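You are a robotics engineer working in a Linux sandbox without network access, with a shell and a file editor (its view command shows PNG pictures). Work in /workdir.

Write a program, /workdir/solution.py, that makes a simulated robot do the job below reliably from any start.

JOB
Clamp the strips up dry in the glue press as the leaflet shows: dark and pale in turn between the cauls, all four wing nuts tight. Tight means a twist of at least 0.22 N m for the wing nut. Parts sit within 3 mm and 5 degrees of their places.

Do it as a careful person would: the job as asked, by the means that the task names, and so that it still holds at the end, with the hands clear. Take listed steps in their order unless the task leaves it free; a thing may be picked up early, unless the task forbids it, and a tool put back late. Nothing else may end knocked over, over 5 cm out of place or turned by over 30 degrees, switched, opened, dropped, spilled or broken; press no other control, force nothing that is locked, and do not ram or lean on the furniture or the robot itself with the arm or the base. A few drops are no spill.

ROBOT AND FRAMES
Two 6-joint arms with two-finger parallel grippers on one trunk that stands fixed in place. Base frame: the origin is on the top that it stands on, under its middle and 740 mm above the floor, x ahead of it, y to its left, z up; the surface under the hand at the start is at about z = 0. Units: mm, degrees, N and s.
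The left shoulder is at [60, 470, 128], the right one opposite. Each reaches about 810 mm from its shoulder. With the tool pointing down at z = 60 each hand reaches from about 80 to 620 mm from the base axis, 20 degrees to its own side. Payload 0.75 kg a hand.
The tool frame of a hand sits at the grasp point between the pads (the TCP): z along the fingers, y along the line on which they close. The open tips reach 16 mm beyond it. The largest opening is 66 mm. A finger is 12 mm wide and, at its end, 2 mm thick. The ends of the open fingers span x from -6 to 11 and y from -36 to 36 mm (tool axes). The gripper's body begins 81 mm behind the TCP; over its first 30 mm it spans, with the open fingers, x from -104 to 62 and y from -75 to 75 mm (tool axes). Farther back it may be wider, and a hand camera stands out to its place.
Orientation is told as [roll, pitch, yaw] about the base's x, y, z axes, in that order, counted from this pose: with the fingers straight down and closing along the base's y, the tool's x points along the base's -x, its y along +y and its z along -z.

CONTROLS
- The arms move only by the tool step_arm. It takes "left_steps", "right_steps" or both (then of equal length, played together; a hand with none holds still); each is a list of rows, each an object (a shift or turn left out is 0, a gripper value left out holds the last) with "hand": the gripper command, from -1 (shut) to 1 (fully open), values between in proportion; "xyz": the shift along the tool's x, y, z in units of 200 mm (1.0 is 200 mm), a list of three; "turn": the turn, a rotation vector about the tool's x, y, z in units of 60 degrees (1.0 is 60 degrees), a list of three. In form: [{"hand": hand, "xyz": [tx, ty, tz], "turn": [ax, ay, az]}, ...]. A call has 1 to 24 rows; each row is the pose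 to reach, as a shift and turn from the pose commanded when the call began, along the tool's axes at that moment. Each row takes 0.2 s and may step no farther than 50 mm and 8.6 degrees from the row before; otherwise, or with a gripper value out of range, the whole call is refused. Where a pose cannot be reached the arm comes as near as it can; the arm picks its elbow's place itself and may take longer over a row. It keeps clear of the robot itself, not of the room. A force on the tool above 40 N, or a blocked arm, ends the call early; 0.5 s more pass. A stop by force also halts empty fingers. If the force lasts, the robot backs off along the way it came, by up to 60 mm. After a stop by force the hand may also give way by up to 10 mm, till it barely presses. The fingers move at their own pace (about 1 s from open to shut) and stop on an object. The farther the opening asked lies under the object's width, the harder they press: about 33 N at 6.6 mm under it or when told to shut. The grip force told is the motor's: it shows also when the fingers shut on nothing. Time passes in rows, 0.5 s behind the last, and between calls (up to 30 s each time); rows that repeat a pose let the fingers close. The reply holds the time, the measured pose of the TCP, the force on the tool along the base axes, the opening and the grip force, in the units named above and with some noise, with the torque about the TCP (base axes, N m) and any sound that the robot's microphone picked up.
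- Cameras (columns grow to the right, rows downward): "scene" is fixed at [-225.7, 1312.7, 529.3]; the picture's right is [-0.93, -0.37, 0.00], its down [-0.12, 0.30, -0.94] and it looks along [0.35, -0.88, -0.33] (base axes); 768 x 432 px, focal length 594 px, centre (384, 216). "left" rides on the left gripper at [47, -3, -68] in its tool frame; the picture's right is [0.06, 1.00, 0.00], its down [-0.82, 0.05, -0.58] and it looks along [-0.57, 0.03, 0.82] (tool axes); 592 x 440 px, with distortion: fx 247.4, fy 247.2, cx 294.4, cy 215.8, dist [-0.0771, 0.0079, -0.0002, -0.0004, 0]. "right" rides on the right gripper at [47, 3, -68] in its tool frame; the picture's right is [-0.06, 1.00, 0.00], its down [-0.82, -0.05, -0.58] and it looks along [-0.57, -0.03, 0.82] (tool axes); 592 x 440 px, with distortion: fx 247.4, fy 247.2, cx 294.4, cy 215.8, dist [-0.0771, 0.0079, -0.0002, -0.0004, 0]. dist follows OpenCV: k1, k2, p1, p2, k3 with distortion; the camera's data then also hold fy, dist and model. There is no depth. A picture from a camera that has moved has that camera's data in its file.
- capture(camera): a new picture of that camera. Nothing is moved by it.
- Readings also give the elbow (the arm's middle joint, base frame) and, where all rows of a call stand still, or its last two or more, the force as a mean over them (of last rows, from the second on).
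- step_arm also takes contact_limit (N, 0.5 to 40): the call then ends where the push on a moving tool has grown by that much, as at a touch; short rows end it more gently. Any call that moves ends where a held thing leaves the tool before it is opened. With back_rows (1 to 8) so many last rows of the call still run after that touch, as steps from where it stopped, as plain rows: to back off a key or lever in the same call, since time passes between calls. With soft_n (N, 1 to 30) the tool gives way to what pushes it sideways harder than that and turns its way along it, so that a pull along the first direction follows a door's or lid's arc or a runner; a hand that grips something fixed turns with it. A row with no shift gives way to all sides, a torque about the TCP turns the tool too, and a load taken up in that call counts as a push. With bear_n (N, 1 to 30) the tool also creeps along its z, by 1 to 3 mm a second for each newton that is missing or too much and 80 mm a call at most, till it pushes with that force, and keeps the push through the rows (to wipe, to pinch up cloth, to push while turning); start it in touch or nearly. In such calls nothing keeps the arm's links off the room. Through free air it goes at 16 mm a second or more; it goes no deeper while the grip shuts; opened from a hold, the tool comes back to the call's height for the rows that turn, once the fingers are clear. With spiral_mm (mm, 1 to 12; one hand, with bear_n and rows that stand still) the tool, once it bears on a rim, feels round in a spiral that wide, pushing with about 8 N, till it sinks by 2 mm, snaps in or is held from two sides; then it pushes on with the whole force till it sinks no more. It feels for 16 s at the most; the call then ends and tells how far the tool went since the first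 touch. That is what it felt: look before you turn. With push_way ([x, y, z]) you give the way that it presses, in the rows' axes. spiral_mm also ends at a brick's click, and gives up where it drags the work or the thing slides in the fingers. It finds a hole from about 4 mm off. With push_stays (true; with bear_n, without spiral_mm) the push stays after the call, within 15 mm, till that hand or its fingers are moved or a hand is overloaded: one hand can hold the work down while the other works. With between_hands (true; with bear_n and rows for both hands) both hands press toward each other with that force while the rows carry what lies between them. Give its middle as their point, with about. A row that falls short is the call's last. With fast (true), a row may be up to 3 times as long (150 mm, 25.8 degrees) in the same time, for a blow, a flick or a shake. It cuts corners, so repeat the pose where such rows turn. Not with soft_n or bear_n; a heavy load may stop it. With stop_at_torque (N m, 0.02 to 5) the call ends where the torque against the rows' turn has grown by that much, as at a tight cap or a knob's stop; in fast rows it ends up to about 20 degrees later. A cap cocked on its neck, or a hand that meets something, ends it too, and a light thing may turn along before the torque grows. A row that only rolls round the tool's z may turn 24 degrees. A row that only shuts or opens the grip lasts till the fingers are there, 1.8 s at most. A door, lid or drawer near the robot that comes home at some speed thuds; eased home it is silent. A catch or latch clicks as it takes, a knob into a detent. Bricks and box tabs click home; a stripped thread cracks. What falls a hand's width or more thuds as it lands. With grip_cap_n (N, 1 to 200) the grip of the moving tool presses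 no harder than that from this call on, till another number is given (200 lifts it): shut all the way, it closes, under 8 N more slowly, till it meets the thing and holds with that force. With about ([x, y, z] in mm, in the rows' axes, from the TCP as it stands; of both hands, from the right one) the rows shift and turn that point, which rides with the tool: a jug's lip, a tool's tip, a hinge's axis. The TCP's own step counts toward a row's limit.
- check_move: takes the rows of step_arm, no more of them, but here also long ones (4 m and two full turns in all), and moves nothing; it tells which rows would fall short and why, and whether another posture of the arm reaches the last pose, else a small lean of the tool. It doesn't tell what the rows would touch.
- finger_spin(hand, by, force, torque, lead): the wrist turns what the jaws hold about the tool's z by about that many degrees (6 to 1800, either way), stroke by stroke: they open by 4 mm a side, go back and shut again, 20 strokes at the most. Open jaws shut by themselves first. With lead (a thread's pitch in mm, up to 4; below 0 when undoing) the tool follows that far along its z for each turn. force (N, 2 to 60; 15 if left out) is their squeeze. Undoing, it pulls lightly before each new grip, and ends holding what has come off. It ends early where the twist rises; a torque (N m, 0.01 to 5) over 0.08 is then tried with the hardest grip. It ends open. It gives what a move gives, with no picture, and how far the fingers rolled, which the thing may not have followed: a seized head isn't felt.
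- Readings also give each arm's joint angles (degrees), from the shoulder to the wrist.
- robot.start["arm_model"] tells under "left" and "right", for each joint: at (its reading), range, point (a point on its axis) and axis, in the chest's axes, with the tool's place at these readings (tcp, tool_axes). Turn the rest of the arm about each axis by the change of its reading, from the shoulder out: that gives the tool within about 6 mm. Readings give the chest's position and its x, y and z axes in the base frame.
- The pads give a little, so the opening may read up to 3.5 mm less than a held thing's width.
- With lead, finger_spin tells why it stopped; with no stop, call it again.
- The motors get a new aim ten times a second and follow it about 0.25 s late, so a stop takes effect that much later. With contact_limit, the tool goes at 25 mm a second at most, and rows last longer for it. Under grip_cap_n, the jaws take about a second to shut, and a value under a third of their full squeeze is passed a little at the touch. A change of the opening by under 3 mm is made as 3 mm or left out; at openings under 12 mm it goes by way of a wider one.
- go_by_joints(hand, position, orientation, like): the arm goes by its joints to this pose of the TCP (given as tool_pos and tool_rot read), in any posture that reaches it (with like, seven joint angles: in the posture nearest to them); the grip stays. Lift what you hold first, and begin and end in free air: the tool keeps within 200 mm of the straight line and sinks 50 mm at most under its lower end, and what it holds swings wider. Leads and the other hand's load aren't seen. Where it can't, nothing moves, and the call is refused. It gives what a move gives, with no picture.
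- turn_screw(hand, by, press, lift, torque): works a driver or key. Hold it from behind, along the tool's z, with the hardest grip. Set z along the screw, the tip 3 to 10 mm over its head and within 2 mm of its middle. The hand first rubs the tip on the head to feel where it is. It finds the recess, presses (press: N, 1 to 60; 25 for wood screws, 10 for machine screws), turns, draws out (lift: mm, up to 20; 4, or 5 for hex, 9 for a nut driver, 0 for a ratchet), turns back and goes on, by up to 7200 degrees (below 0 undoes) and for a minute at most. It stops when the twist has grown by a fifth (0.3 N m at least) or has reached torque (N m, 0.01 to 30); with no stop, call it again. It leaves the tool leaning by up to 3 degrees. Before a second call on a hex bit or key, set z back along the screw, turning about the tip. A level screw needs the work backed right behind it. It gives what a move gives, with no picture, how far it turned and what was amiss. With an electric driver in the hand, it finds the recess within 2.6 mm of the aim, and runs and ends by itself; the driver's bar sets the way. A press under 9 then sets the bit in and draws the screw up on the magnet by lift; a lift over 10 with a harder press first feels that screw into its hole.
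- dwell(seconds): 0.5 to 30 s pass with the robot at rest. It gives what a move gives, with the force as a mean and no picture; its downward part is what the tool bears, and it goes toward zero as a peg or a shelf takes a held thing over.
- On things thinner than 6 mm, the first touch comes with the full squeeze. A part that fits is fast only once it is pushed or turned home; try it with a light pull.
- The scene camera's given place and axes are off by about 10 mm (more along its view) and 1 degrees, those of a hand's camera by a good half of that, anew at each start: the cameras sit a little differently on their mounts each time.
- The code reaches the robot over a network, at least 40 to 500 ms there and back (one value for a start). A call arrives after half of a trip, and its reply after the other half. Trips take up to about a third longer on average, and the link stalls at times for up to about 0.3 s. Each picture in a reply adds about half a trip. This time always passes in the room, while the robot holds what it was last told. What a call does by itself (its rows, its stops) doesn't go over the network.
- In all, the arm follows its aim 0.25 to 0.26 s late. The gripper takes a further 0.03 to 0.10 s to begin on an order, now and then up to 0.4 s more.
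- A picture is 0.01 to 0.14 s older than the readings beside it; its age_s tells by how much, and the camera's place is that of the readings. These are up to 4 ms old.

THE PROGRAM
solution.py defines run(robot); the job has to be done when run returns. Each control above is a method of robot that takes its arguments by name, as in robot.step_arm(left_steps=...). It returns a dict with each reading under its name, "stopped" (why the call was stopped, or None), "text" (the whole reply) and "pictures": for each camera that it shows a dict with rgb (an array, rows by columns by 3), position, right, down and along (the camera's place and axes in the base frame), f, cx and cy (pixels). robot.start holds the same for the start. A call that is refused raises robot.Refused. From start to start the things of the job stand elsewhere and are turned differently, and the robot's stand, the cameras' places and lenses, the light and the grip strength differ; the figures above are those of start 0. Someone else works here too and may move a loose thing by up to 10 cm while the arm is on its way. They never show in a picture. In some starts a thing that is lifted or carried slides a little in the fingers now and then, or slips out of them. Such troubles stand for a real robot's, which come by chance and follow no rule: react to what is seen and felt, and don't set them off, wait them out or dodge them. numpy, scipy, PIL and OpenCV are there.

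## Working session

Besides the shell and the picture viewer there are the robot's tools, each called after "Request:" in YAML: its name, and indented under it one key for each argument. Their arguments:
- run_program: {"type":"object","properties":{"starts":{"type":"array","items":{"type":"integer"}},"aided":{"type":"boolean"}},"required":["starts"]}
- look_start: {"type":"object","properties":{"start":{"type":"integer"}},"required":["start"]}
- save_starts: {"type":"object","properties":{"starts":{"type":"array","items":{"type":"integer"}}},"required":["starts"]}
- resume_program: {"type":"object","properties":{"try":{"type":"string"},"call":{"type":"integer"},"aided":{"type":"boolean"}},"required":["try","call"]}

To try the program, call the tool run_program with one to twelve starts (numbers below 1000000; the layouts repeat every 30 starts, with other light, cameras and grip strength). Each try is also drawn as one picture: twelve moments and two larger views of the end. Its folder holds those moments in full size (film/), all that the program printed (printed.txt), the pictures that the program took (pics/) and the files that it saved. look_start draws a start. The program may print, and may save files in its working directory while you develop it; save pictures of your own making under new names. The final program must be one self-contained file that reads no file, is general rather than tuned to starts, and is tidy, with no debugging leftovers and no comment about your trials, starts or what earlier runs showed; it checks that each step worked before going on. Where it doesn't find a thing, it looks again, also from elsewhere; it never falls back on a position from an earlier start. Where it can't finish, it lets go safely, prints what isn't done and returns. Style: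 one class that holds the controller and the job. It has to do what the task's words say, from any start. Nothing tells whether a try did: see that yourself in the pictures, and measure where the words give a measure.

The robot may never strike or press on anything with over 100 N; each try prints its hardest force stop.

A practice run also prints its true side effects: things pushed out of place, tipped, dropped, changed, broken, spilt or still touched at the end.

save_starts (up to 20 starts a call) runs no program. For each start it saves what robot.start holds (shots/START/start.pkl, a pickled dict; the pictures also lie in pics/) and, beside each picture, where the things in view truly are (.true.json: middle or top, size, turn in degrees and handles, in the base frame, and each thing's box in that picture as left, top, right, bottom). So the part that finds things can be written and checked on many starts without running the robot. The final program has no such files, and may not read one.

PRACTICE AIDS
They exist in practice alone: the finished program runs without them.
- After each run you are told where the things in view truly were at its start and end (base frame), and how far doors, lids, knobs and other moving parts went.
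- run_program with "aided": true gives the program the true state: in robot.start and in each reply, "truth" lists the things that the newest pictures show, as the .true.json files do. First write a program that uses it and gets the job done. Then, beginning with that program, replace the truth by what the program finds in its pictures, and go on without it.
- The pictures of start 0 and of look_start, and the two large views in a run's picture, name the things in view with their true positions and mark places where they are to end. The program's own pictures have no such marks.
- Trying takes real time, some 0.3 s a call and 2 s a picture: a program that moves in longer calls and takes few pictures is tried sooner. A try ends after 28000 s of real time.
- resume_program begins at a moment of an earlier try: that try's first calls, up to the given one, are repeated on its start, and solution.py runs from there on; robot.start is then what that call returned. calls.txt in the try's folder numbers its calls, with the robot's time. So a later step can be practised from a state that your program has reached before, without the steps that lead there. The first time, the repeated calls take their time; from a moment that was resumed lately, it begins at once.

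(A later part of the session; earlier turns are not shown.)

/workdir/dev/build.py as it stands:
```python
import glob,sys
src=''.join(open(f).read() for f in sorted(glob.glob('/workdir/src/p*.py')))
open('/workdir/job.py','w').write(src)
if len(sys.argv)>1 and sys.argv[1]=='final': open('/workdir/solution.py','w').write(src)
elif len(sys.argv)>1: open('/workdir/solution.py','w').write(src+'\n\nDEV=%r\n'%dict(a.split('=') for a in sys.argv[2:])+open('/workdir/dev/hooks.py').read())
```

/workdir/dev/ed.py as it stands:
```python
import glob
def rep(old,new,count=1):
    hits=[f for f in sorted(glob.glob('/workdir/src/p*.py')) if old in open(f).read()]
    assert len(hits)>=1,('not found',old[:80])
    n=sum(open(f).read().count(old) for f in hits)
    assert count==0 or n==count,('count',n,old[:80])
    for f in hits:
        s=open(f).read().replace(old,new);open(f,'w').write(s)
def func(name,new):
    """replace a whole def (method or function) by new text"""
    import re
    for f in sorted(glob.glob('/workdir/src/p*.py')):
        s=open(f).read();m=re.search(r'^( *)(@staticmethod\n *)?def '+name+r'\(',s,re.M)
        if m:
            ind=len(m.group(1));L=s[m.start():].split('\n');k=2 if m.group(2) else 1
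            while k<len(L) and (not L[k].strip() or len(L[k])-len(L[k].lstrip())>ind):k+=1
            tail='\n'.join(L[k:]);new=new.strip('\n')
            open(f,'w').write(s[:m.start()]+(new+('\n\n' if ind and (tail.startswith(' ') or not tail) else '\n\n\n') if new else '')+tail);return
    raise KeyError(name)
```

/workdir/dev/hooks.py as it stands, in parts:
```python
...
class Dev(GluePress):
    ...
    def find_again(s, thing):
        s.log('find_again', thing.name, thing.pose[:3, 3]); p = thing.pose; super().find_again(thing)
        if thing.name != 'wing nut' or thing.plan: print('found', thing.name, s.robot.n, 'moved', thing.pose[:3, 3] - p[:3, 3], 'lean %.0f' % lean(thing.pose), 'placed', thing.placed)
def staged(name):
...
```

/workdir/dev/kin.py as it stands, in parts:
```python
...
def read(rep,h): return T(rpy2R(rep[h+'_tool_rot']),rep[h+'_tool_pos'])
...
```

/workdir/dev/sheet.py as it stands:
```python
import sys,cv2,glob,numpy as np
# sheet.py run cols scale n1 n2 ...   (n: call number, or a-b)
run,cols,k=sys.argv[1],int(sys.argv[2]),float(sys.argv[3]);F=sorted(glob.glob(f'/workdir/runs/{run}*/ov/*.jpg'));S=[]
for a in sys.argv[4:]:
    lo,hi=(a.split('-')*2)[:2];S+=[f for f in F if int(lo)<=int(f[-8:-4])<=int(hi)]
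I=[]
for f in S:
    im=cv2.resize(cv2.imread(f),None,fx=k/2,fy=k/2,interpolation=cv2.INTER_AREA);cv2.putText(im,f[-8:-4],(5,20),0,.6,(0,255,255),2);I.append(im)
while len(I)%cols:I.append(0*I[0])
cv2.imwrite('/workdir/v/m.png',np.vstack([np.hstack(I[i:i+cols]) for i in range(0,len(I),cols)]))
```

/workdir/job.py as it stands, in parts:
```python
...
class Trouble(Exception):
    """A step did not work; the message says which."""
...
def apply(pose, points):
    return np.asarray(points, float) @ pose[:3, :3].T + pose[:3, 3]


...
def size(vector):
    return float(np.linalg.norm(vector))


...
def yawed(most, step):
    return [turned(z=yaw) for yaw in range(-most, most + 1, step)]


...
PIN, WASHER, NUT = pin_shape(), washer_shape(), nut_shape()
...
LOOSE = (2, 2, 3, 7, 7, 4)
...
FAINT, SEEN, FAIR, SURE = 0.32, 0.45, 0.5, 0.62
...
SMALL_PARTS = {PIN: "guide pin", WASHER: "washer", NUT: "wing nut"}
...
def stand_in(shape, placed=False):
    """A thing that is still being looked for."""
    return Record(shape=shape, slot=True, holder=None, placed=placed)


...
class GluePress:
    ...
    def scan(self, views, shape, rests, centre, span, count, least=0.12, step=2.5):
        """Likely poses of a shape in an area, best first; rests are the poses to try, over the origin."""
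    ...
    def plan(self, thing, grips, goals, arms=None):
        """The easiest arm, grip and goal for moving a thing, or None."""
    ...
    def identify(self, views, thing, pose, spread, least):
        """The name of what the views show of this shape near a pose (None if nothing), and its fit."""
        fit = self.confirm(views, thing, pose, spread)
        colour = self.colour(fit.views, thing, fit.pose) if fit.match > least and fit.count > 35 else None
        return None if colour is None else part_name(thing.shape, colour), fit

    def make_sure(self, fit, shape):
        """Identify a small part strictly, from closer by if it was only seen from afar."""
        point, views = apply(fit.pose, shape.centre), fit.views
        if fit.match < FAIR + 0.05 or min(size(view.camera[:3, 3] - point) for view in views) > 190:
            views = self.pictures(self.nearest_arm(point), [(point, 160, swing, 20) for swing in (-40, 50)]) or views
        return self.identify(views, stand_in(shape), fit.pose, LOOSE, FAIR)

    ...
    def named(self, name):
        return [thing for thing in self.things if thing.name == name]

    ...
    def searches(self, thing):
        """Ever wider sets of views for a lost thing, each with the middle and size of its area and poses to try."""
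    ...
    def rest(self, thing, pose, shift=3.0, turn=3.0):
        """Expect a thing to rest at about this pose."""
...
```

```bash
cd /workdir/dev; grep -v "settle" ../runs/053_start43/log.txt | cut -c1-190 | tail -95; python3 sheet.py 053_start43 4 0.66 770-850
```

```text
== stage 17 persist ['set_washer', (-42, -64)] call 730 wall 0 cpu 1
   [730] plan washer: right cost 4.5 gap 4.8 fall 0.0 open 38 | at [330. -55.  19.] lean 30 q6 -124 str 539 -> at [ 200. -164.  147.] lean 30 q6 95 str 362 (3.1s)
   [733] see washer: ok 0.86 n74 twist [-0.17 -0.03  0.17  0.15  0.25  0.  ]
   [735] see washer: ok 0.86 n76 twist [ 0.02 -0.06 -0.01  0.09 -0.02 -0.  ]
   [743] grip 24.7 force 32.6
   [745] see washer held: ok 0.41/0.84*/0.84 n61 twist [-2.35  1.68  0.87  0.26 -0.5  -0.1 ]
   [748] see washer held: ok 0.81*/0.83/0.82 n60 twist [ 0.49 -0.04 -0.42  0.02 -0.4  -0.  ]
   [751] see washer held: ok 0.84*/0.84/0.84 n60 twist [ 0.28  0.   -0.24  0.   -0.22 -0.  ]
   [755] see washer held: ok 0.82*/0.82/0.40 n54 twist [ 0.13 -0.01 -0.13  0.06 -0.08  0.01]
   [755] poke True off [ 0.14 -0.23 -4.7 ] lean 0.2
   [759] see washer: ok 0.79 n59 twist [-0.23 -0.07  0.52 -0.24 -0.13 -0.01]
   [759] seated washer [-42.2  -64.06 130.01] lean 0.3
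== stage 18 persist ['set_washer', (42, -64)] call 759 wall 35 cpu 10
   [759] plan washer: none (0.8s)
   [759] plan washer: right cost 1.7 gap 3.8 fall 0 open 39 | at [442. -11.  40.] lean 22 q6 62 str 558 -> at [ 349. -400.   24.] lean 22 q6 28 str 241 (2.1s)
   [761] see washer: ok 0.85 n69 twist [ 0.11 -0.47  0.4  -0.03  0.03 -0.  ]
   [763] see washer: ok 0.84 n75 twist [-0.27 -0.11  0.78  0.01 -0.05 -0.  ]
   [767] grip 25.1 force 32.5
   [769] see washer held: ok 0.71*/0.72/0.72 n94 twist [-0.72  0.32  0.93  0.2  -1.22  0.21]
   [771] see washer held: ok 0.82*/0.82/0.82 n94 twist [-0.07 -0.01  0.06  0.01 -0.57 -0.01]
   [777] see washer: NO 0.29 n76 twist [ 2.54 -1.38 -0.05 -0.   -0.02  0.01]
   [777] find_again washer [ 350.   -400.     11.05]
   [783] identify washer 0.70 n150 [ 354.37 -401.34    5.38] lean 33 roll 31 [143. 146. 145.]
found washer 783 moved [ 4.37 -1.34 -5.67] lean 33 placed False
   [783] plan washer: right cost 3.1 gap 4.7 fall 0.0 open 38 | at [ 347. -402.   17.] lean 18 q6 -156 str 248 -> at [ 287. -165.  143.] lean 15 q6 65 str 408 (0.9s)
   [786] see washer: ok 0.48 n61 twist [ 2.39  0.19 -0.03 -0.03  0.32  0.01]
   [788] see washer: NO 0.45 n71 twist [-0.03  0.09 -0.15 -0.01  0.37  0.  ]
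Trying again, as the washer is not where it was.
   [788] recover
   [790] find_again washer [ 356.71 -401.18    5.37]
   [797] identify washer 0.62 n155 [ 354.19 -401.3     6.06] lean 34 roll 32 [149.5 153.5 154. ]
found washer 797 moved [-2.52 -0.12  0.69] lean 34 placed False
   [797] plan washer: right cost 4.9 gap 5.0 fall 0.0 open 38 | at [ 348. -401.   17.] lean 9 q6 -164 str 283 -> at [ 288. -165.  142.] lean 25 q6 -137 str 479 (1.1s)
   [800] see washer: NO 0.41 n60 twist [ 2.97  0.33 -0.06 -0.02  0.22  0.01]
   [800] find_again washer [ 354.19 -401.3     6.06]
   [807] identify washer 0.67 n153 [ 354.26 -401.35    5.54] lean 33 roll 31 [148.5 152.  150. ]
found washer 807 moved [ 0.07 -0.05 -0.52] lean 33 placed False
   [807] plan washer: right cost 5.1 gap 3.3 fall 0.0 open 38 | at [ 347. -401.   22.] lean 21 q6 -156 str 240 -> at [ 286. -167.  147.] lean 15 q6 48 str 399 (0.9s)
   [810] see washer: ok 0.50 n59 twist [ 1.88 -0.9  -0.06  0.06  0.3   0.01]
   [812] see washer: NO 0.40 n65 twist [ 0.19 -0.17 -0.13  0.09  0.17  0.01]
Trying again, as the washer is not where it was.
   [812] recover
   [814] find_again washer [ 356.09 -402.27    5.51]
   [821] identify washer 0.64 n154 [ 354.17 -401.37    5.88] lean 33 roll 31 [157.  160.  159.5]
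found washer 821 moved [-1.92  0.9   0.37] lean 33 placed False
   [821] plan washer: right cost 5.9 gap 4.7 fall 0.0 open 38 | at [ 348. -402.   17.] lean 13 q6 -163 str 266 -> at [ 288. -165.  143.] lean 20 q6 -136 str 471 (0.6s)
   [824] see washer: NO 0.43 n60 twist [ 2.67  0.23 -0.07 -0.02  0.21  0.01]
   [824] find_again washer [ 354.17 -401.37    5.88]
   [831] identify washer 0.67 n153 [ 354.33 -401.4     5.65] lean 33 roll 31 [147.5 151.  150. ]
found washer 831 moved [ 0.16 -0.03 -0.23] lean 33 placed False
   [831] plan washer: right cost 5.7 gap 4.7 fall 0.0 open 38 | at [ 348. -402.   17.] lean 13 q6 -164 str 267 -> at [ 288. -165.  143.] lean 20 q6 -136 str 471 (0.7s)
   [834] see washer: NO 0.44 n60 twist [ 2.83  0.2  -0.07 -0.03  0.3   0.01]
   [834] find_again washer [ 354.33 -401.4     5.65]
   [841] identify washer 0.68 n153 [ 354.31 -401.36    5.7 ] lean 33 roll 31 [147.5 150.5 150. ]
found washer 841 moved [-0.02  0.04  0.05] lean 33 placed False
   [841] plan washer: right cost 5.4 gap 4.0 fall 0.0 open 38 | at [ 346. -401.   19.] lean 23 q6 -143 str 230 -> at [ 287. -165.  145.] lean 10 q6 27 str 409 (0.9s)
   [844] see washer: ok 0.54 n60 twist [ 1.95 -0.49  0.    0.05  0.34  0.01]
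   [846] see washer: ok 0.51 n72 twist [ 0.14  0.17 -0.19  0.03  0.35  0.01]
   [853] grip 0.0 force 23.6
Trying again, as the fingers missed the washer.
   [854] recover
   [856] find_again washer [ 356.28 -401.81    5.62]
   [863] identify washer 0.86 n160 [ 358.47 -387.29    2.18] lean 1 roll -1 [159.5 163.  162.5]
   [863] identify washer 0.86 n160 [ 358.58 -387.32    2.08] lean 7 roll -7 [160.5 163.5 163. ]
   [867] identify washer 0.86 n128 [ 358.29 -387.26    2.63] lean 1 roll -1 [132.5 135.  130.5]
found washer 867 moved [ 2.01 14.55 -2.98] lean 1 placed False
   [867] plan washer: right cost 1.2 gap 4.8 fall 0.0 open 38 | at [ 362. -385.   17.] lean 1 q6 -14 str 332 -> at [ 291. -165.  144.] lean 0 q6 53 str 439 (4.4s)
   [870] see washer: ok 0.86 n68 twist [ 0.12  0.02 -0.13 -0.02  0.03 -0.  ]
   [872] see washer: ok 0.85 n80 twist [ 0.16  0.   -0.06  0.02 -0.09  0.  ]
   [877] grip 25.1 force 33.2
   [879] see washer held: ok 0.82*/0.83/0.84 n80 twist [ 0.07 -0.26 -0.15  0.42 -0.79  0.  ]
   [881] see washer held: ok 0.68*/0.68/0.71 n79 twist [ 0.03  0.01 -0.02 -0.28 -0.04 -0.01]
   [885] see washer held: ok 0.73*/0.73/0.74 n79 twist [-0.04 -0.02 -0.    0.06  0.09 -0.  ]
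   [890] see washer held: ok 0.72*/0.72/0.69 n72 twist [ 0.   -0.03 -0.03  0.01 -0.12  0.  ]
   [890] poke True off [ 0.44 -0.82 -5.51] lean 0.3
   [894] see washer: ok 0.70 n71 twist [-0.47  0.22 -0.03 -0.31  0.11 -0.01]
   [894] seated washer [ 41.57 -63.8  129.45] lean 0.4
end: stage 19 call 894 pics 51 wall 177 cpu 50
```

View /workdir/v/m.png

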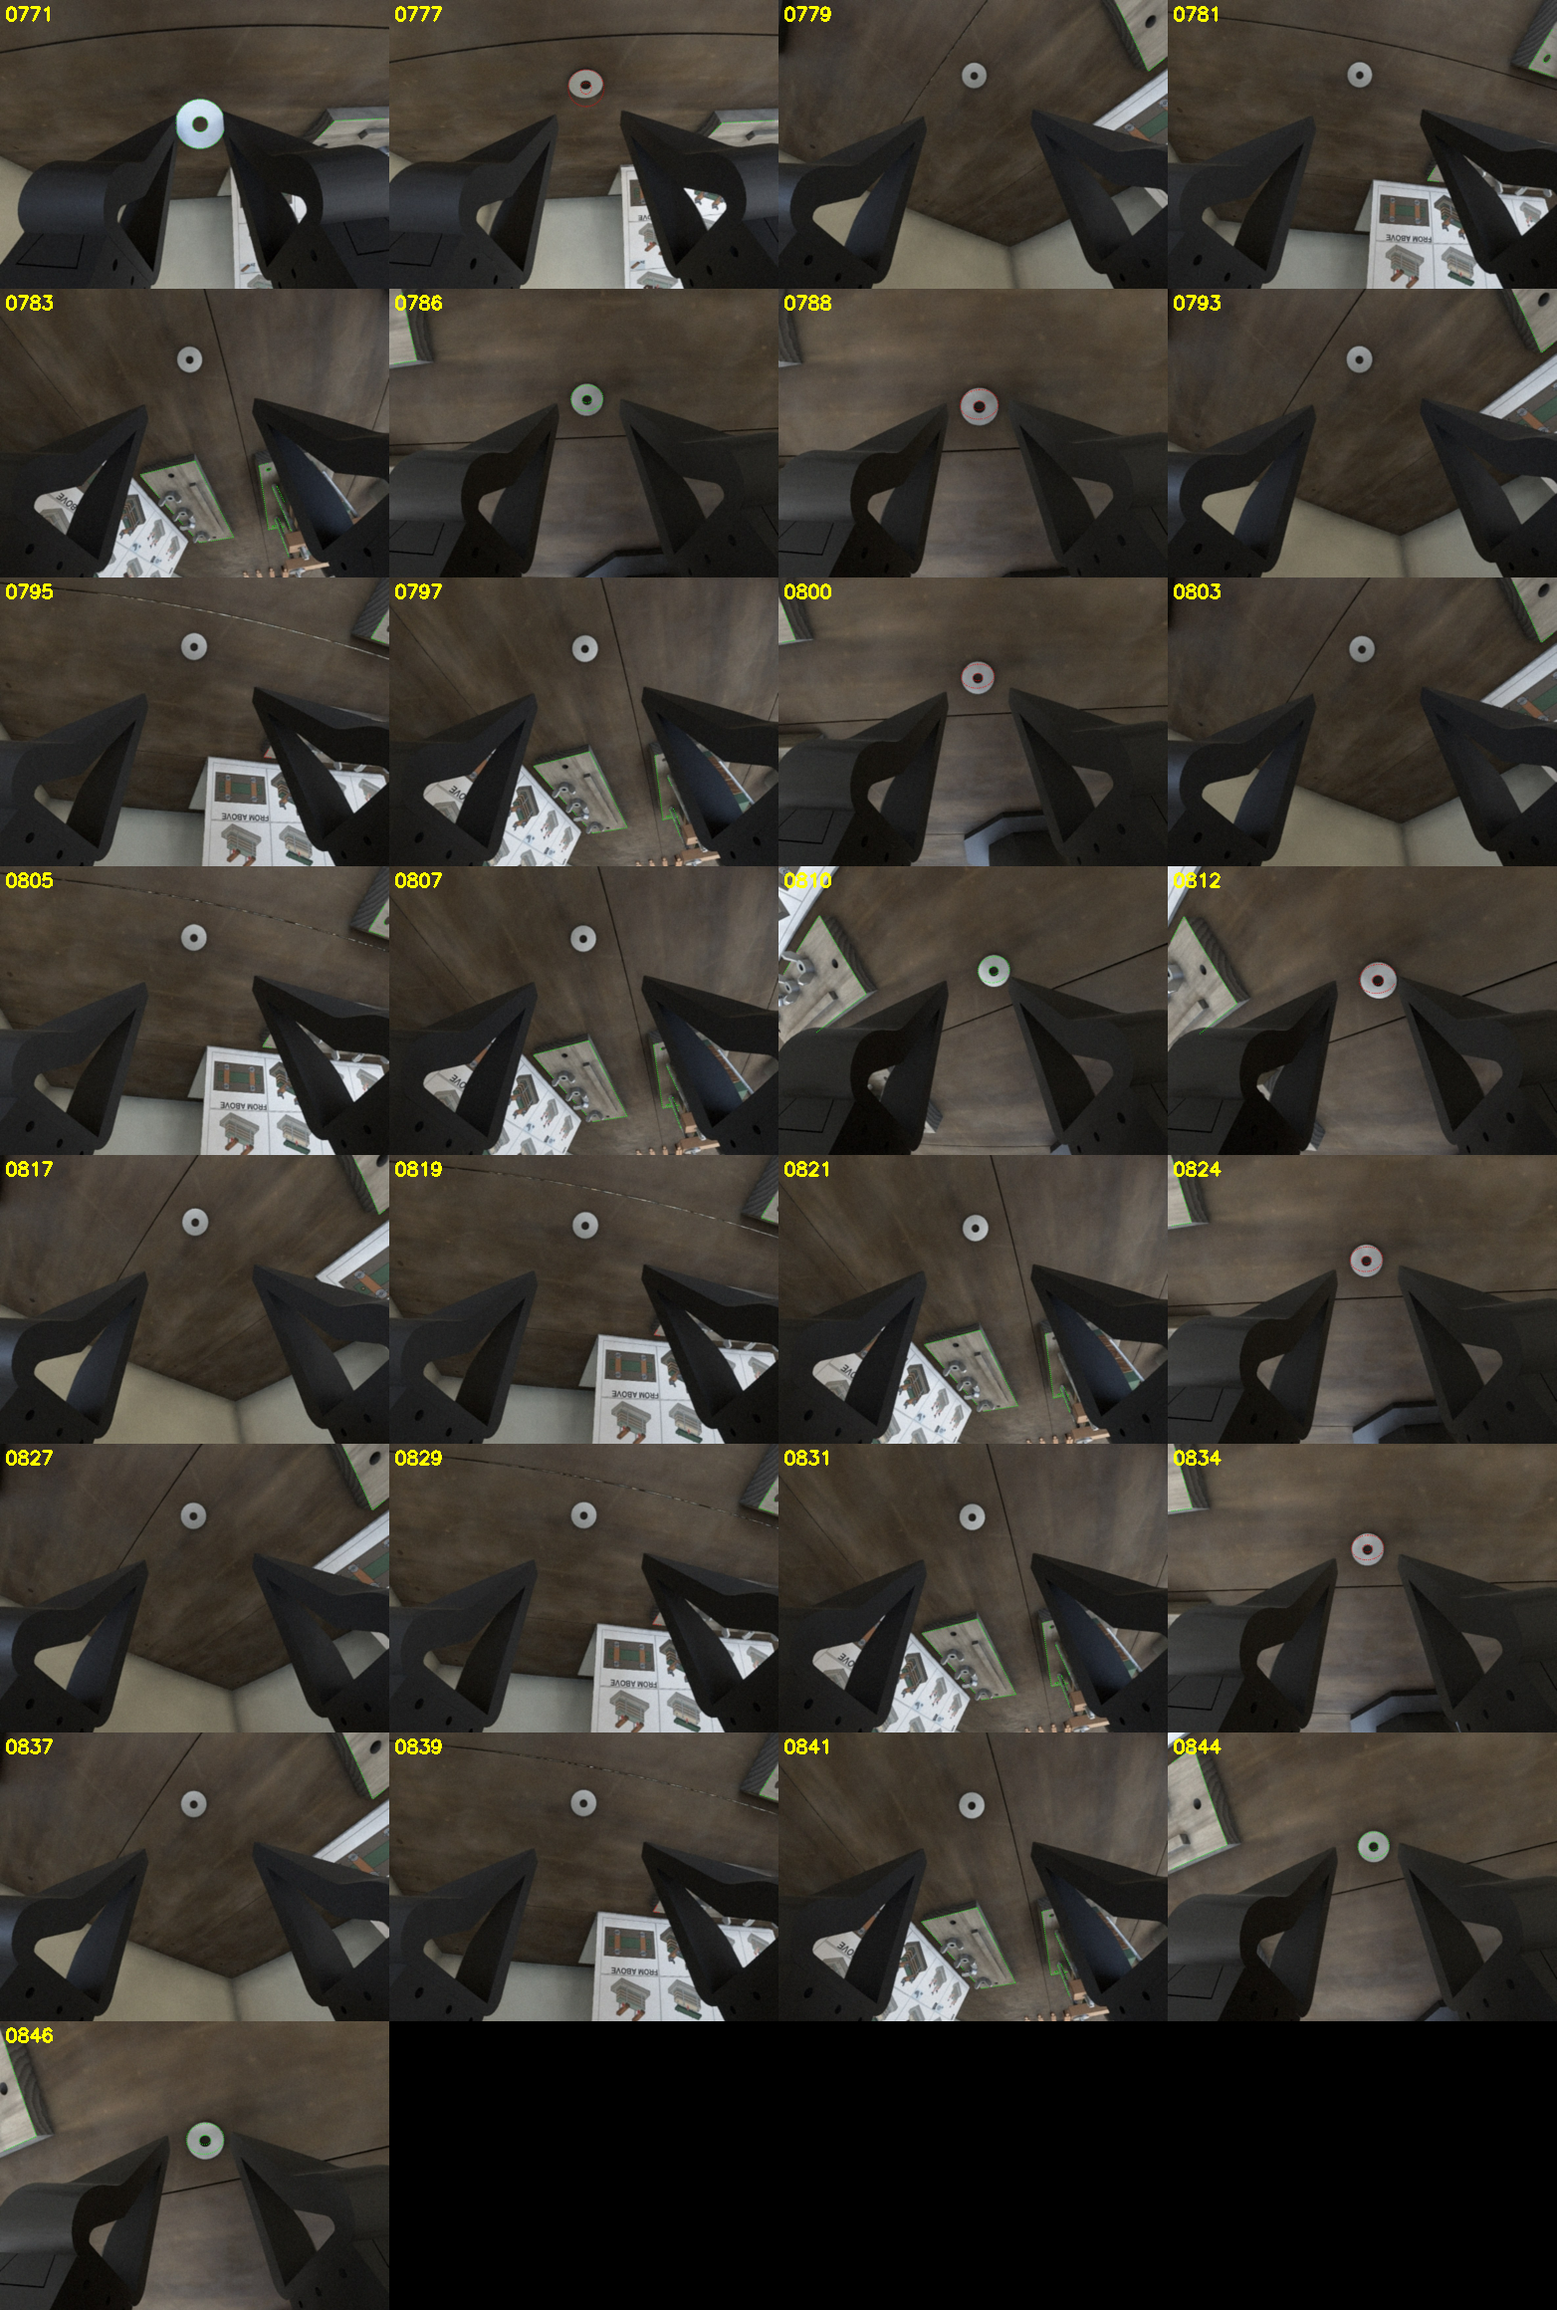

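```bash
cd /workdir/dev; cat > e1.py <<'EOF'
exec(open('ed.py').read())
func('spot','''
    def spot(self, views, shape, poses, spread):
        """Names and poses of the unknown things of a shape that are near some likely poses, the surest first."""
        def is_new(pose):
            return all(size((apply(pose, shape.centre) - point) * (1, 1, 3)) > 20 for point in taken)

        taken = [apply(thing.pose, thing.shape.centre) for thing in self.things if not (thing.holder or thing.lost)]
        small = shape in SMALL_PARTS
        found = [self.identify(views, stand_in(shape), pose, spread, SEEN if small else SURE)
                 for pose in poses if is_new(pose)]
        for name, fit in sorted(found, key=lambda each: -each[1].match):
            if name and is_new(fit.pose):
                name, fit = self.make_sure(fit, shape) if small else (name, fit)
                taken.append(apply(fit.pose, shape.centre))
                if name:
                    yield name, fit.pose
''')
EOF
echo; grep -n "spot(\|follow_leads\|\.scan(" ../src/*.py
```

```text
../src/p7_find.py:6:            for pose in self.scan([view], PRESS, yawed(21, 3), (270, 0), (180, 280), 3, step=4):
../src/p7_find.py:46:        for pose in self.scan(views, foot, yawed(3, 1), (370, arm.side * (nearest + 130)), (1, 130), 1, 0.4):
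../src/p7_find.py:85:    def spot(self, views, shape, centre, span, groups, spread):
../src/p7_find.py:93:                 for pose in self.scan(views, shape, rests, centre, span, 14, 0.1, 1.25 if small else 2.5)
../src/p7_find.py:119:            for pose in () if self.rack else self.scan(table, RACK, yawed(20, 2), behind, (100, 150), 1):
../src/p7_find.py:124:                for name, pose in self.spot(table, shape, *WHOLE_TABLE, [shape.rests], (2, 2, 1, 0.1, 0.1, 2)):
../src/p7_find.py:207:                self.follow_leads(views, each)
../src/p7_find.py:208:            for name, pose in self.spot(views, thing.shape, *area, LOOSE) if views and missing() else ():
../src/p7_find.py:219:    def follow_leads(self, views, thing):
```

```bash
cd /workdir/dev; cat > e1.py <<'EOF'
exec(open('ed.py').read())
func('spot','''
    def spot(self, views, shape, centre, span, groups, spread, leads=()):
        """Names and poses of the unknown things of a shape in an area, the surest first; groups hold poses to try."""
        def is_new(pose):
            return all(size(apply(pose, shape.centre) - point) > 20 for point in taken)

        taken = [apply(thing.pose, thing.shape.centre) for thing in self.things if not (thing.holder or thing.lost)]
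        small, poses = shape in SMALL_PARTS, list(leads)
        for rests in groups:
            poses += self.scan(views, shape, rests, centre, span, 14, 0.1, 1.25 if small else 2.5)
        found = [self.identify(views, stand_in(shape), pose, spread, SEEN if small else SURE)
                 for pose in poses if is_new(pose)]
        for name, fit in sorted(found, key=lambda each: -each[1].match):
            if name and is_new(fit.pose):
                name, fit = self.make_sure(fit, shape) if small else (name, fit)
                taken.append(apply(fit.pose, shape.centre))
                if name:
                    yield name, fit.pose
''')
func('find_again','''
    def find_again(self, thing):
        """Search for a thing that is not where it was, and for others of its name that are lost."""
        def missing():
            return [each for each in self.named(thing.name) if each.lost]

        thing.lost = True
        leads = [thing.pose, thing.plan.origin] if thing.plan else [thing.pose]
        for views, *area in self.searches(thing):
            for each in missing() if views else ():
                self.find_in_place(views, each)
            for name, pose in self.spot(views, thing.shape, *area, LOOSE, leads) if views and missing() else ():
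                if name == thing.name:
                    found = min(missing(), key=lambda each: size(each.pose[:3, 3] - pose[:3, 3]))
                    found.placed = False
                    self.rest(found, pose)
                if not missing():
                    break
            if not thing.lost:
                return
        raise Trouble(f"a {thing.name} is lost")
''')
func('follow_leads','''
    def find_in_place(self, views, thing):
        """See whether a lost thing has got to its place on the press after all."""
        if thing.placed or thing.plan and thing.plan.goal.final:
            pose, least = thing.pose if thing.placed else thing.plan.goal.pose, FAIR if thing.shape in SMALL_PARTS else SEEN
            fits = [self.identify(views, stand_in(thing.shape, True), pose @ spin, (1.5, 1.5, 2, 3, 3, 3), least)
                    for spin in (yawed(90, 10) if thing.shape is NUT else [np.eye(4)])]
            name, fit = max(fits, key=lambda each: each[1].match)
            if name == thing.name:
                thing.placed = True
                self.rest(thing, fit.pose)
''')
EOF
python3 e1.py; grep -n "follow_leads" *.py | head; python3 build.py; python3 lint.py
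```

```text
e1.py:43:func('follow_leads','''
e12.py:11:                self.follow_leads(views, each)
e12.py:22:    def follow_leads(self, views, thing):
unused def run
unused local tool self
unused local edge_map self
long 745 121 offsets = steps[1:-1] + np.clip((before - after) / 4 / np.minimum(befo
long 918 121 rows.append({"xyz": (step[:3, 3] / 200).tolist(), "turn": (turn_betwee
long 1024 121 parts = [(tool @ pose, shape) for pose, shape in hand_parts(width) + (
long 1081 121 options.append(((swing / 30) ** 2 + (tip / 12) ** 2 + 8 * (back - 1) +
long 1130 121 pick = Record(arm=arm, grip=inverse(thing.pose) @ tool, width=grip.wid
long 1376 124 pose, least = thing.pose if thing.placed else thing.plan.goal.pose, FA
long 1398 123 self.assume(thing, pose, (shift, shift, 0.3, 0.5, 0.5, turn * (thing.s
long 1407 123 return min(gap_to(cloud, [(pose, shape)], 45), *(arm.wall - (arm.side 
long 1750 123 goals += [make_goal(spot @ pose, 35, 0, 2 * math.cos(spin * RAD) ** 2,
1926 lines
```

```bash
cd /workdir/dev; cat > e1.py <<'EOF'
exec(open('ed.py').read())
rep('''                    found.placed = False
''','''                    found.placed, found.plan = False, None
''')
rep('''            pose, least = thing.pose if thing.placed else thing.plan.goal.pose, FAIR if thing.shape in SMALL_PARTS else SEEN
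''','''            pose = thing.pose if thing.placed else thing.plan.goal.pose
            least = FAIR if thing.shape in SMALL_PARTS else SEEN
''')
s=open('hooks.py').read()
s=s.replace("p = thing.pose; super().find_again(thing)\n        if thing.name != 'wing nut' or thing.plan:","p = thing.pose; had = thing.plan; super().find_again(thing)\n        if thing.name != 'wing nut' or had:")
open('hooks.py','w').write(s)
EOF
python3 e1.py; python3 build.py dev drop=0.5 dropat=2-22 way=60-260
```

```text
(no output)
```

Request:
run_program:
  starts: [32,35,36,38]

```text
start 32: the program ran to its end; ended at 2628 s after 950 calls; force stops 0; side effects: none; picture: runs/054_start32/film.png
truly, at the start (base frame, mm): green caul middle [331.0, 76.0, 6.0], turned -3.0 degrees; dark strip middle [341.0, 151.0, 5.0], turned 1.0 degrees; pale strip middle [379.0, -356.0, 5.0], turned 0.0 degrees; dark strip middle [354.0, 227.0, 5.0], turned 0.0 degrees; pale strip middle [370.0, -466.0, 5.0], turned 13.0 degrees; dark strip middle [350.0, 323.0, 5.0], turned 6.0 degrees; pale strip middle [302.0, -604.0, 5.0], turned -12.0 degrees; green caul middle [316.0, -286.0, 6.0], turned 4.0 degrees; cross batten middle [393.0, -41.0, 8.0], turned -90.0 degrees; cross batten middle [400.0, -180.0, 8.0], turned -89.0 degrees; guide pin middle [499.0, -4.0, 54.0], turned -89.0 degrees; guide pin middle [502.0, -284.0, 54.0], turned -89.0 degrees; wide washer middle [472.0, -51.0, 28.0], turned -89.0 degrees; wide washer middle [472.0, -113.0, 28.0], turned -89.0 degrees; wide washer middle [473.0, -175.0, 28.0], turned -89.0 degrees; wide washer middle [474.0, -237.0, 28.0], turned -89.0 degrees
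truly, at the end (base frame, mm): green caul middle [294.0, -100.0, 34.0], turned -90.0 degrees; dark strip middle [293.0, -100.0, 45.0], turned 90.0 degrees; pale strip middle [293.0, -101.0, 55.0], turned -90.0 degrees; dark strip middle [293.0, -100.0, 65.0], turned -90.0 degrees; pale strip middle [293.0, -100.0, 75.0], turned 90.0 degrees; dark strip middle [293.0, -99.0, 85.0], turned -90.0 degrees; pale strip middle [292.0, -99.0, 95.0], turned 90.0 degrees; green caul middle [314.0, -146.0, 107.0], turned 66.0 degrees; cross batten middle [393.0, -41.0, 8.0], turned -90.0 degrees; cross batten middle [400.0, -180.0, 8.0], turned -89.0 degrees; guide pin middle [293.0, -12.0, 57.0], turned -123.0 degrees; wide washer middle [472.0, -51.0, 28.0], turned -89.0 degrees; wide washer middle [424.0, -102.0, 2.0], turned -69.0 degrees; wide washer middle [474.0, -176.0, 28.0], turned -90.0 degrees; wide washer middle [474.0, -237.0, 28.0], turned -89.0 degrees; wing nut middle [534.0, -61.0, 27.0], turned -178.0 degrees
>> DROP 83 guide pin at [409. -15. 124.] from [495.  -7.  54.]
Trying again, as the left arm was stopped.
found guide pin 99 moved [  -0.27   -5.67 -105.41] lean 75 placed False
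found guide pin 160 moved [ -5.18   4.75 -10.96] lean 90 placed False
>> DROP 174 guide pin at [ 454. -472.   46.] from [ 465. -515.    6.]
Trying again, as the right arm was stopped.
found guide pin 207 moved [ 140.32 -167.18  -44.85] lean 90 placed False
>> DROP 303 dark strip at [338. 111. 152.] from [337. 149.   5.]
   [304] !! None | ['heard: thud']
Trying again, as the left arm was stopped.
found dark strip 315 moved [   0.32   32.05 -159.13] lean 1 placed False
>> DROP 367 pale strip at [ 378. -196.  167.] from [ 371. -359.    5.]
   [368] !! None | ['heard: thud']
Trying again, as the right arm was stopped.
found pale strip 379 moved [  28.85  -47.93 -174.06] lean 5 placed False
>> DROP 507 pale strip at [ 317. -589.   77.] from [ 294. -606.    5.]
Trying again, as the right arm was stopped.
found pale strip 519 moved [-31.97 -38.34 -86.49] lean 0 placed False
>> DROP 562 green caul at [ 308. -154.  209.] from [ 308. -288.    5.]
Trying again, as the right arm was stopped.
Trying again, as a green caul is lost.
Trying again, as a green caul is lost.
Trying again, as a green caul is lost.
Trying again, as a green caul is lost.
Not done, as a green caul is lost: stack of cauls and strips, cross battens, washers, wing nuts, tightening.
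end: stage 11 call 950 pics 322 wall 3311 cpu 2171

start 35: the program ran to its end; ended at 3229 s after 1248 calls; force stops 0; side effects: none; picture: runs/054_start35/film.png
truly, at the start (base frame, mm): green caul middle [323.0, 122.0, 6.0], turned -7.0 degrees; dark strip middle [329.0, 207.0, 5.0], turned -2.0 degrees; pale strip middle [414.0, -306.0, 5.0], turned -9.0 degrees; dark strip middle [263.0, 290.0, 5.0], turned -5.0 degrees; pale strip middle [419.0, -412.0, 5.0], turned 6.0 degrees; dark strip middle [455.0, 440.0, 5.0], turned -44.0 degrees; pale strip middle [327.0, -525.0, 5.0], turned -8.0 degrees; green caul middle [315.0, -225.0, 6.0], turned 2.0 degrees; cross batten middle [510.0, 208.0, 8.0], turned -122.0 degrees; cross batten middle [397.0, -60.0, 8.0], turned -107.0 degrees; guide pin middle [498.0, 90.0, 54.0], turned -90.0 degrees; guide pin middle [498.0, -190.0, 54.0], turned -90.0 degrees; wide washer middle [470.0, 43.0, 28.0], turned -90.0 degrees; wide washer middle [470.0, -19.0, 28.0], turned -90.0 degrees; wide washer middle [470.0, -81.0, 28.0], turned -90.0 degrees; wide washer middle [470.0, -143.0, 28.0], turned -90.0 degrees
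truly, at the end (base frame, mm): green caul middle [293.0, -50.0, 105.0], turned -90.0 degrees; dark strip middle [292.0, -51.0, 45.0], turned -90.0 degrees; pale strip middle [294.0, -51.0, 54.0], turned 90.0 degrees; dark strip middle [293.0, -50.0, 64.0], turned -90.0 degrees; pale strip middle [294.0, -51.0, 74.0], turned 90.0 degrees; dark strip middle [293.0, -50.0, 84.0], turned 90.0 degrees; pale strip middle [294.0, -51.0, 94.0], turned 90.0 degrees; green caul middle [293.0, -51.0, 34.0], turned 90.0 degrees; cross batten middle [292.0, 15.0, 119.0], turned 180.0 degrees; cross batten middle [293.0, -114.0, 119.0], turned -179.0 degrees; guide pin middle [293.0, 38.0, 57.0], turned -124.0 degrees; wide washer middle [335.0, -114.0, 128.0], turned -127.0 degrees; wide washer middle [251.0, 14.0, 128.0], turned -158.0 degrees; wide washer middle [334.0, 14.0, 128.0], turned -159.0 degrees; wide washer middle [251.0, -114.0, 128.0], turned 167.0 degrees; wing nut middle [335.0, 14.0, 141.0], turned 29.0 degrees
>> DROP 138 green caul at [320. 122.  83.] from [321. 124.   6.]
Trying again, as the left arm was stopped.
found green caul 150 moved [  -2.85    2.45 -130.14] lean 2 placed False
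>> DROP 267 pale strip at [ 438. -330.   77.] from [ 417. -411.    5.]
Trying again, as the right arm was stopped.
found pale strip 279 moved [ -3.4  -49.79 -98.13] lean 1 placed False
>> DROP 317 dark strip at [477. 389.  56.] from [453. 442.   5.]
Trying again, as the left arm was stopped.
found dark strip 329 moved [-14.78  53.21 -69.45] lean 2 placed False
>> slid 390 green caul asked [-15.08  25.8   -0.26] got [-7.82 15.54  0.06] open 40
>> DROP 428 cross batten at [341. -24. 236.] from [395. -58.   8.]
   [429] !! None | ['heard: thud']
Trying again, as the left arm was stopped.
found cross batten 440 moved [  89.14  -32.83 -223.11] lean 2 placed False
>> slid 473 cross batten asked [-15.12  -0.01   0.03] got [-2.16 -0.68  0.12] open 40
>> DROP 523 washer at [362.  15. 171.] from [468.  45.  28.]
   [524] !! None | ['heard: thud']
Trying again, as the left arm was stopped.
found washer 539 moved [  46.38    4.71 -187.76] lean 1 placed False
>> DROP 652 washer at [454. 210.  82.] from [347. 400.   2.]
Trying again, as the left arm was stopped.
found washer 669 moved [ -6.37  56.05 -94.34] lean 1 placed False
>> DROP 866 wing nut at [398. -59. 137.] from [518. -79.  18.]
   [867] !! None | ['heard: thud']
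Trying again, as the right arm was stopped.
found wing nut 883 moved [  27.75  -87.81 -147.58] lean 58 placed False
found wing nut 991 moved [-12.97 -10.98   4.46] lean 58 placed False
>> DROP 1022 wing nut at [ 334. -112.  170.] from [ 473. -188.   18.]
Trying again, as the right arm was stopped.
found wing nut 1034 moved [ -0.69   0.15 -24.69] lean 1 placed True
>> twists [0.37, 0.45, 0.36, 0.52] z [130.6, 130.0, 130.0, 129.5]
Done: the strips are clamped up and all four wing nuts are tight.
end: stage 23 call 1248 pics 306 wall 2157 cpu 620

start 36: the program ran to its end; ended at 3163 s after 1460 calls; force stops 0; side effects: none; picture: runs/054_start36/film.png
truly, at the start (base frame, mm): green caul middle [281.0, 189.0, 6.0], turned -1.0 degrees; dark strip middle [269.0, 263.0, 5.0], turned 6.0 degrees; pale strip middle [318.0, -271.0, 5.0], turned -2.0 degrees; dark strip middle [338.0, 334.0, 5.0], turned 0.0 degrees; pale strip middle [338.0, -334.0, 5.0], turned 0.0 degrees; dark strip middle [383.0, 498.0, 5.0], turned -28.0 degrees; pale strip middle [314.0, -464.0, 5.0], turned 135.0 degrees; green caul middle [298.0, -194.0, 6.0], turned -3.0 degrees; cross batten middle [407.0, 74.0, 8.0], turned -83.0 degrees; cross batten middle [389.0, -65.0, 8.0], turned -72.0 degrees; guide pin middle [500.0, 128.0, 54.0], turned -89.0 degrees; guide pin middle [506.0, -152.0, 54.0], turned -89.0 degrees; wide washer middle [473.0, 81.0, 28.0], turned -89.0 degrees; wide washer middle [475.0, 19.0, 28.0], turned -89.0 degrees; wide washer middle [476.0, -43.0, 28.0], turned -89.0 degrees; wide washer middle [477.0, -105.0, 28.0], turned -89.0 degrees
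truly, at the end (base frame, mm): green caul middle [293.0, 0.0, 105.0], turned -90.0 degrees; dark strip middle [293.0, -1.0, 45.0], turned -90.0 degrees; pale strip middle [293.0, -1.0, 54.0], turned 90.0 degrees; dark strip middle [294.0, -1.0, 64.0], turned -90.0 degrees; pale strip middle [293.0, 0.0, 74.0], turned 90.0 degrees; dark strip middle [293.0, 0.0, 84.0], turned -90.0 degrees; pale strip middle [293.0, -1.0, 94.0], turned -90.0 degrees; green caul middle [292.0, 0.0, 34.0], turned 90.0 degrees; cross batten middle [294.0, 65.0, 119.0], turned 0.0 degrees; cross batten middle [293.0, -64.0, 119.0], turned 0.0 degrees; guide pin middle [293.0, 88.0, 57.0], turned -33.0 degrees; wide washer middle [251.0, 64.0, 128.0], turned -20.0 degrees; wide washer middle [335.0, 64.0, 128.0], turned -23.0 degrees; wide washer middle [251.0, -64.0, 128.0], turned -158.0 degrees; wide washer middle [335.0, -64.0, 128.0], turned 67.0 degrees; wing nut middle [251.0, 64.0, 141.0], turned 30.0 degrees
OP 113 guide pin at [ 414. -115.  124.] from [ 496. -153.   53.]
Trying again, as the right arm was stopped.
found guide pin 129 moved [  43.23  -60.3  -121.24] lean 90 placed False
>> DROP 190 green caul at [290. 120. 185.] from [271. 189.   6.]
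   [191] !! None | ['heard: thud']
Trying again, as the left arm was stopped.
found green caul 202 moved [   9.89   64.13 -191.98] lean 3 placed False
>> DROP 313 dark strip at [372. 225. 104.] from [330. 334.   5.]
   [314] !! None | ['heard: thud']
Trying again, as the left arm was stopped.
found dark strip 325 moved [   7.77   48.45 -124.24] lean 2 placed False
>> DROP 363 pale strip at [ 370. -235.   95.] from [ 326. -335.    5.]
Trying again, as the right arm was stopped.
found pale strip 375 moved [  -4.89  -47.7  -118.39] lean 0 placed False
>> DROP 415 dark strip at [464. 294. 111.] from [375. 498.   5.]
Trying again, as the left arm was stopped.
found dark strip 427 moved [   5.75   56.84 -122.51] lean 2 placed False
>> DROP 500 green caul at [299. 144. 188.] from [300. 159.   5.]
   [501] !! None | ['heard: thud']
Trying again, as the left arm was stopped.
found green caul 513 moved [  -5.29   42.41 -181.68] lean 1 placed False
>> slid 520 green caul asked [ 0.21 45.41 -0.53] got [ 0.63 28.84  0.12] open 40
>> DROP 562 cross batten at [360.  52. 173.] from [396.  73.   8.]
Trying again, as the left arm was stopped.
found cross batten 574 moved [  29.69    4.13 -175.09] lean 3 placed False
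>> DROP 722 washer at [425. -83. 108.] from [ 465. -107.   28.]
   [723] !! None | ['heard: thud']
Trying again, as the right arm was stopped.
found washer 739 moved [  26.1   -10.49 -130.04] lean 0 placed False
>> DROP 962 wing nut at [415. -17. 115.] from [515. -44.  18.]
   [963] !! None | ['heard: thud']
Trying again, as the right arm was stopped.
found wing nut 978 moved [  50.06    2.13 -141.24] lean 4 placed False
>> DROP 1121 wing nut at [ 365. -371.   51.] from [ 348. -400.   -0.]
Trying again, as the right arm was stopped.
found wing nut 1138 moved [-20.22 -48.01 -75.05] lean 2 placed False
   [1264] !! stopped in row 14 (left hand): the held thing left the tool; the commanded pose is now the measured one | []
   [1323] !! stopped in row 19 (right hand): the held thing left the tool; the commanded pose is now the measured one | []
>> twists [0.43, 0.36, 0.5, 0.53] z [130.5, 130.5, 129.6, 129.8]
Done: the strips are clamped up and all four wing nuts are tight.
end: stage 23 call 1460 pics 329 wall 2227 cpu 637

start 38: the program ran to its end; ended at 1808 s after 622 calls; force stops 0; side effects: none; picture: runs/054_start38/film.png
truly, at the start (base frame, mm): green caul middle [258.0, 168.0, 6.0], turned -7.0 degrees; dark strip middle [238.0, 252.0, 5.0], turned 0.0 degrees; pale strip middle [252.0, -266.0, 5.0], turned -3.0 degrees; dark strip middle [158.0, 345.0, 5.0], turned 15.0 degrees; pale strip middle [288.0, -334.0, 5.0], turned 0.0 degrees; dark strip middle [367.0, 506.0, 5.0], turned 157.0 degrees; pale strip middle [325.0, -451.0, 5.0], turned 31.0 degrees; green caul middle [210.0, -180.0, 6.0], turned 7.0 degrees; cross batten middle [454.0, 312.0, 8.0], turned -57.0 degrees; cross batten middle [357.0, -2.0, 8.0], turned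 -98.0 degrees; guide pin middle [448.0, 140.0, 54.0], turned -90.0 degrees; guide pin middle [448.0, -140.0, 54.0], turned -90.0 degrees; wide washer middle [420.0, 93.0, 28.0], turned -90.0 degrees; wide washer middle [420.0, 31.0, 28.0], turned -90.0 degrees; wide washer middle [420.0, -31.0, 28.0], turned -90.0 degrees; wide washer middle [420.0, -93.0, 28.0], turned -90.0 degrees
truly, at the end (base frame, mm): green caul middle [258.0, 168.0, 6.0], turned -7.0 degrees; dark strip middle [268.0, 164.0, 17.0], turned -15.0 degrees; pale strip middle [252.0, -266.0, 5.0], turned -3.0 degrees; dark strip middle [158.0, 345.0, 5.0], turned 15.0 degrees; pale strip middle [288.0, -334.0, 5.0], turned 0.0 degrees; dark strip middle [367.0, 506.0, 5.0], turned 157.0 degrees; pale strip middle [325.0, -451.0, 5.0], turned 31.0 degrees; green caul middle [243.0, 0.0, 34.0], turned -90.0 degrees; cross batten middle [454.0, 312.0, 8.0], turned -57.0 degrees; cross batten middle [357.0, -2.0, 8.0], turned -98.0 degrees; guide pin middle [243.0, 88.0, 57.0], turned -69.0 degrees; guide pin middle [243.0, -88.0, 57.0], turned -153.0 degrees; wide washer middle [420.0, 93.0, 28.0], turned -90.0 degrees; wide washer middle [420.0, 31.0, 28.0], turned -90.0 degrees; wide washer middle [420.0, -31.0, 28.0], turned -90.0 degrees; wide washer middle [420.0, -93.0, 28.0], turned -90.0 degrees
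>> DROP 80 guide pin at [303. 101. 138.] from [452. 134.  54.]
Trying again, as the left arm was stopped.
found guide pin 97 moved [ 49.15  -6.19 -70.71] lean 0 placed False
>> DROP 139 guide pin at [ 322. -117.  137.] from [ 450. -146.   52.]
   [140] !! None | ['heard: thud']
Trying again, as the right arm was stopped.
found guide pin 156 moved [ 52.83  -1.27 -97.68] lean 1 placed False
>> DROP 201 green caul at [ 211. -186.  135.] from [ 211. -186.    5.]
   [202] !! None | ['heard: thud']
Trying again, as the right arm was stopped.
found green caul 213 moved [   1.7     0.53 -180.24] lean 3 placed False
>> DROP 255 dark strip at [273. 130. 170.] from [242. 247.   5.]
   [256] !! None | ['heard: thud']
Trying again, as the left arm was stopped.
Trying again, as a dark strip is lost.
   [399] !! stopped in row 9 (right hand): the arm was blocked (upper arm on something outside); the commanded pose is now | []
Trying again, as the right arm was stopped.
Trying again, as a dark strip is lost.
Trying again, as a dark strip is lost.
Not done, as a dark strip is lost: stack of cauls and strips, cross battens, washers, wing nuts, tightening.
end: stage 5 call 622 pics 230 wall 2539 cpu 1638
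```

```bash
cd /workdir/dev; grep -n -A25 "DROP 562" ../runs/054_start32/log.txt | cut -c1-170; python3 sheet.py 054_start32 3 0.9 565-576; grep -n -A12 "DROP 255" ../runs/054_start38/log.txt | cut -c1-170; grep "^39[5-9]" ../runs/054_start38/moves.txt; grep -n "wall" ../runs/054_start38/log.txt | grep offset
```

```text
323:>> DROP 562 green caul at [ 308. -154.  209.] from [ 308. -288.    5.]
324-Trying again, as the right arm was stopped.
325-   [565] recover
326-   [568] find_again green caul [ 299.86 -129.01  221.51]
327-   [606] see rack: NO 0.37 n102 twist [-0.01 -0.09  0.07 -0.03  0.   -0.01]
328-   [608] identify pale strip 0.48 n457 [ 286.42 -100.71  103.49] lean 5 roll -5 [210. 178. 130.]
329-Trying again, as a green caul is lost.
330-   [642] recover
331-   [644] find_again green caul [ 299.85 -129.    221.52]
332-   [682] see rack: NO 0.36 n97 twist [ 0.01 -0.05  0.11 -0.03 -0.    0.  ]
333-   [684] identify pale strip 0.48 n470 [ 286.64 -100.65  104.2 ] lean 6 roll -6 [202. 172. 126.]
334-   [718] identify pale strip 0.53 n443 [ 285.72 -100.61   95.64] lean 2 roll -1 [238. 203. 155.]
335-Trying again, as a green caul is lost.
336-   [718] recover
337-   [720] find_again green caul [ 299.85 -128.99  221.54]
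338-   [758] see rack: NO 0.39 n103 twist [-0.01 -0.07  0.06 -0.03  0.01 -0.01]
339-   [760] identify pale strip 0.49 n474 [ 286.58 -100.74  103.77] lean 5 roll -5 [187. 159. 119.]
340-   [794] identify pale strip 0.52 n444 [ 285.73 -100.39   95.63] lean 2 roll -1 [220. 188. 145.]
341-   [794] identify pale strip 0.68 n70 [ 243.69 -126.89   18.66] lean 9 roll -8 [153.  150.  141.5]
342-Trying again, as a green caul is lost.
343-   [794] recover
344-   [796] find_again green caul [ 299.84 -128.99  221.55]
345-   [834] see rack: NO 0.38 n101 twist [ 0.01 -0.07  0.14 -0.03 -0.   -0.  ]
346-   [836] identify pale strip 0.48 n476 [ 286.64 -100.69  104.1 ] lean 6 roll -6 [197. 168. 124.]
347-Trying again, as a green caul is lost.
348-   [870] recover
123:>> DROP 255 dark strip at [273. 130. 170.] from [242. 247.   5.]
124-   [256] !! None | ['heard: thud']
125-Trying again, as the left arm was stopped.
126-   [258] recover
127-   [261] find_again dark strip [273.79  96.33 190.3 ]
128-   [267] identify green caul 0.70 n379 [244.18  -6.14  36.7 ] lean 1 roll -0 [113. 145. 127.]
129-   [267] identify dark strip 0.78 n448 [271.06 157.68  17.39] lean 6 roll 0 [117.  93.  80.]
130-   [267] identify dark strip 0.78 n447 [270.96 157.52  17.74] lean 9 roll -1 [117.  93.  80.]
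131-   [299] identify green caul 0.69 n403 [243.71  -7.08  36.9 ] lean 3 roll -1 [ 95. 124. 107.]
132-   [331] identify green caul 0.58 n392 [244.36  -5.51  37.55] lean 3 roll -3 [103. 134. 118.]
133-   [331] identify None 0.61 n376 [272.54 162.78  23.63] lean 5 roll -4 [123.  99.  89.]
134-Trying again, as a dark strip is lost.
135-   [331] recover
395.000 -1.000 40.000 1.000 -3.006 -21.910 99.097 5.145 104.507 -63.400 38.503 -8.593 86.537 6.205 104.259 -21.763 38.355 -9.000 86.627 6.294 104.041 -21.750 38.800 -8.734 85.303 6.343 104.100 -21.354 1.000 1.000 -1.000 1.000 -1.000 1.000 -0.194 -0.760 1.693
397.000 -1.000 40.000 1.000 38.300 -9.009 86.596 6.405 104.078 -21.720 8.983 -0.412 77.814 8.048 104.928 39.187 8.625 -0.264 77.547 8.221 104.893 38.779 8.853 -0.494 76.522 8.151 104.836 39.527 -1.000 1.000 -1.000 1.000 -1.000 1.000 1.481 -1.337 0.492
3:left wall 692.1159783628912 offset [-1.11  0.58  0.26  4.25 -0.32 -1.1 ] mount [-8.23 -3.8  11.06] base [4.4  0.28 1.59]
4:right wall 597.0 offset [ 1.6   0.57  0.1  -5.97 -0.88  1.62] mount [ 0.81 -5.22 -0.59] base [-0.64  0.66  0.69]
```

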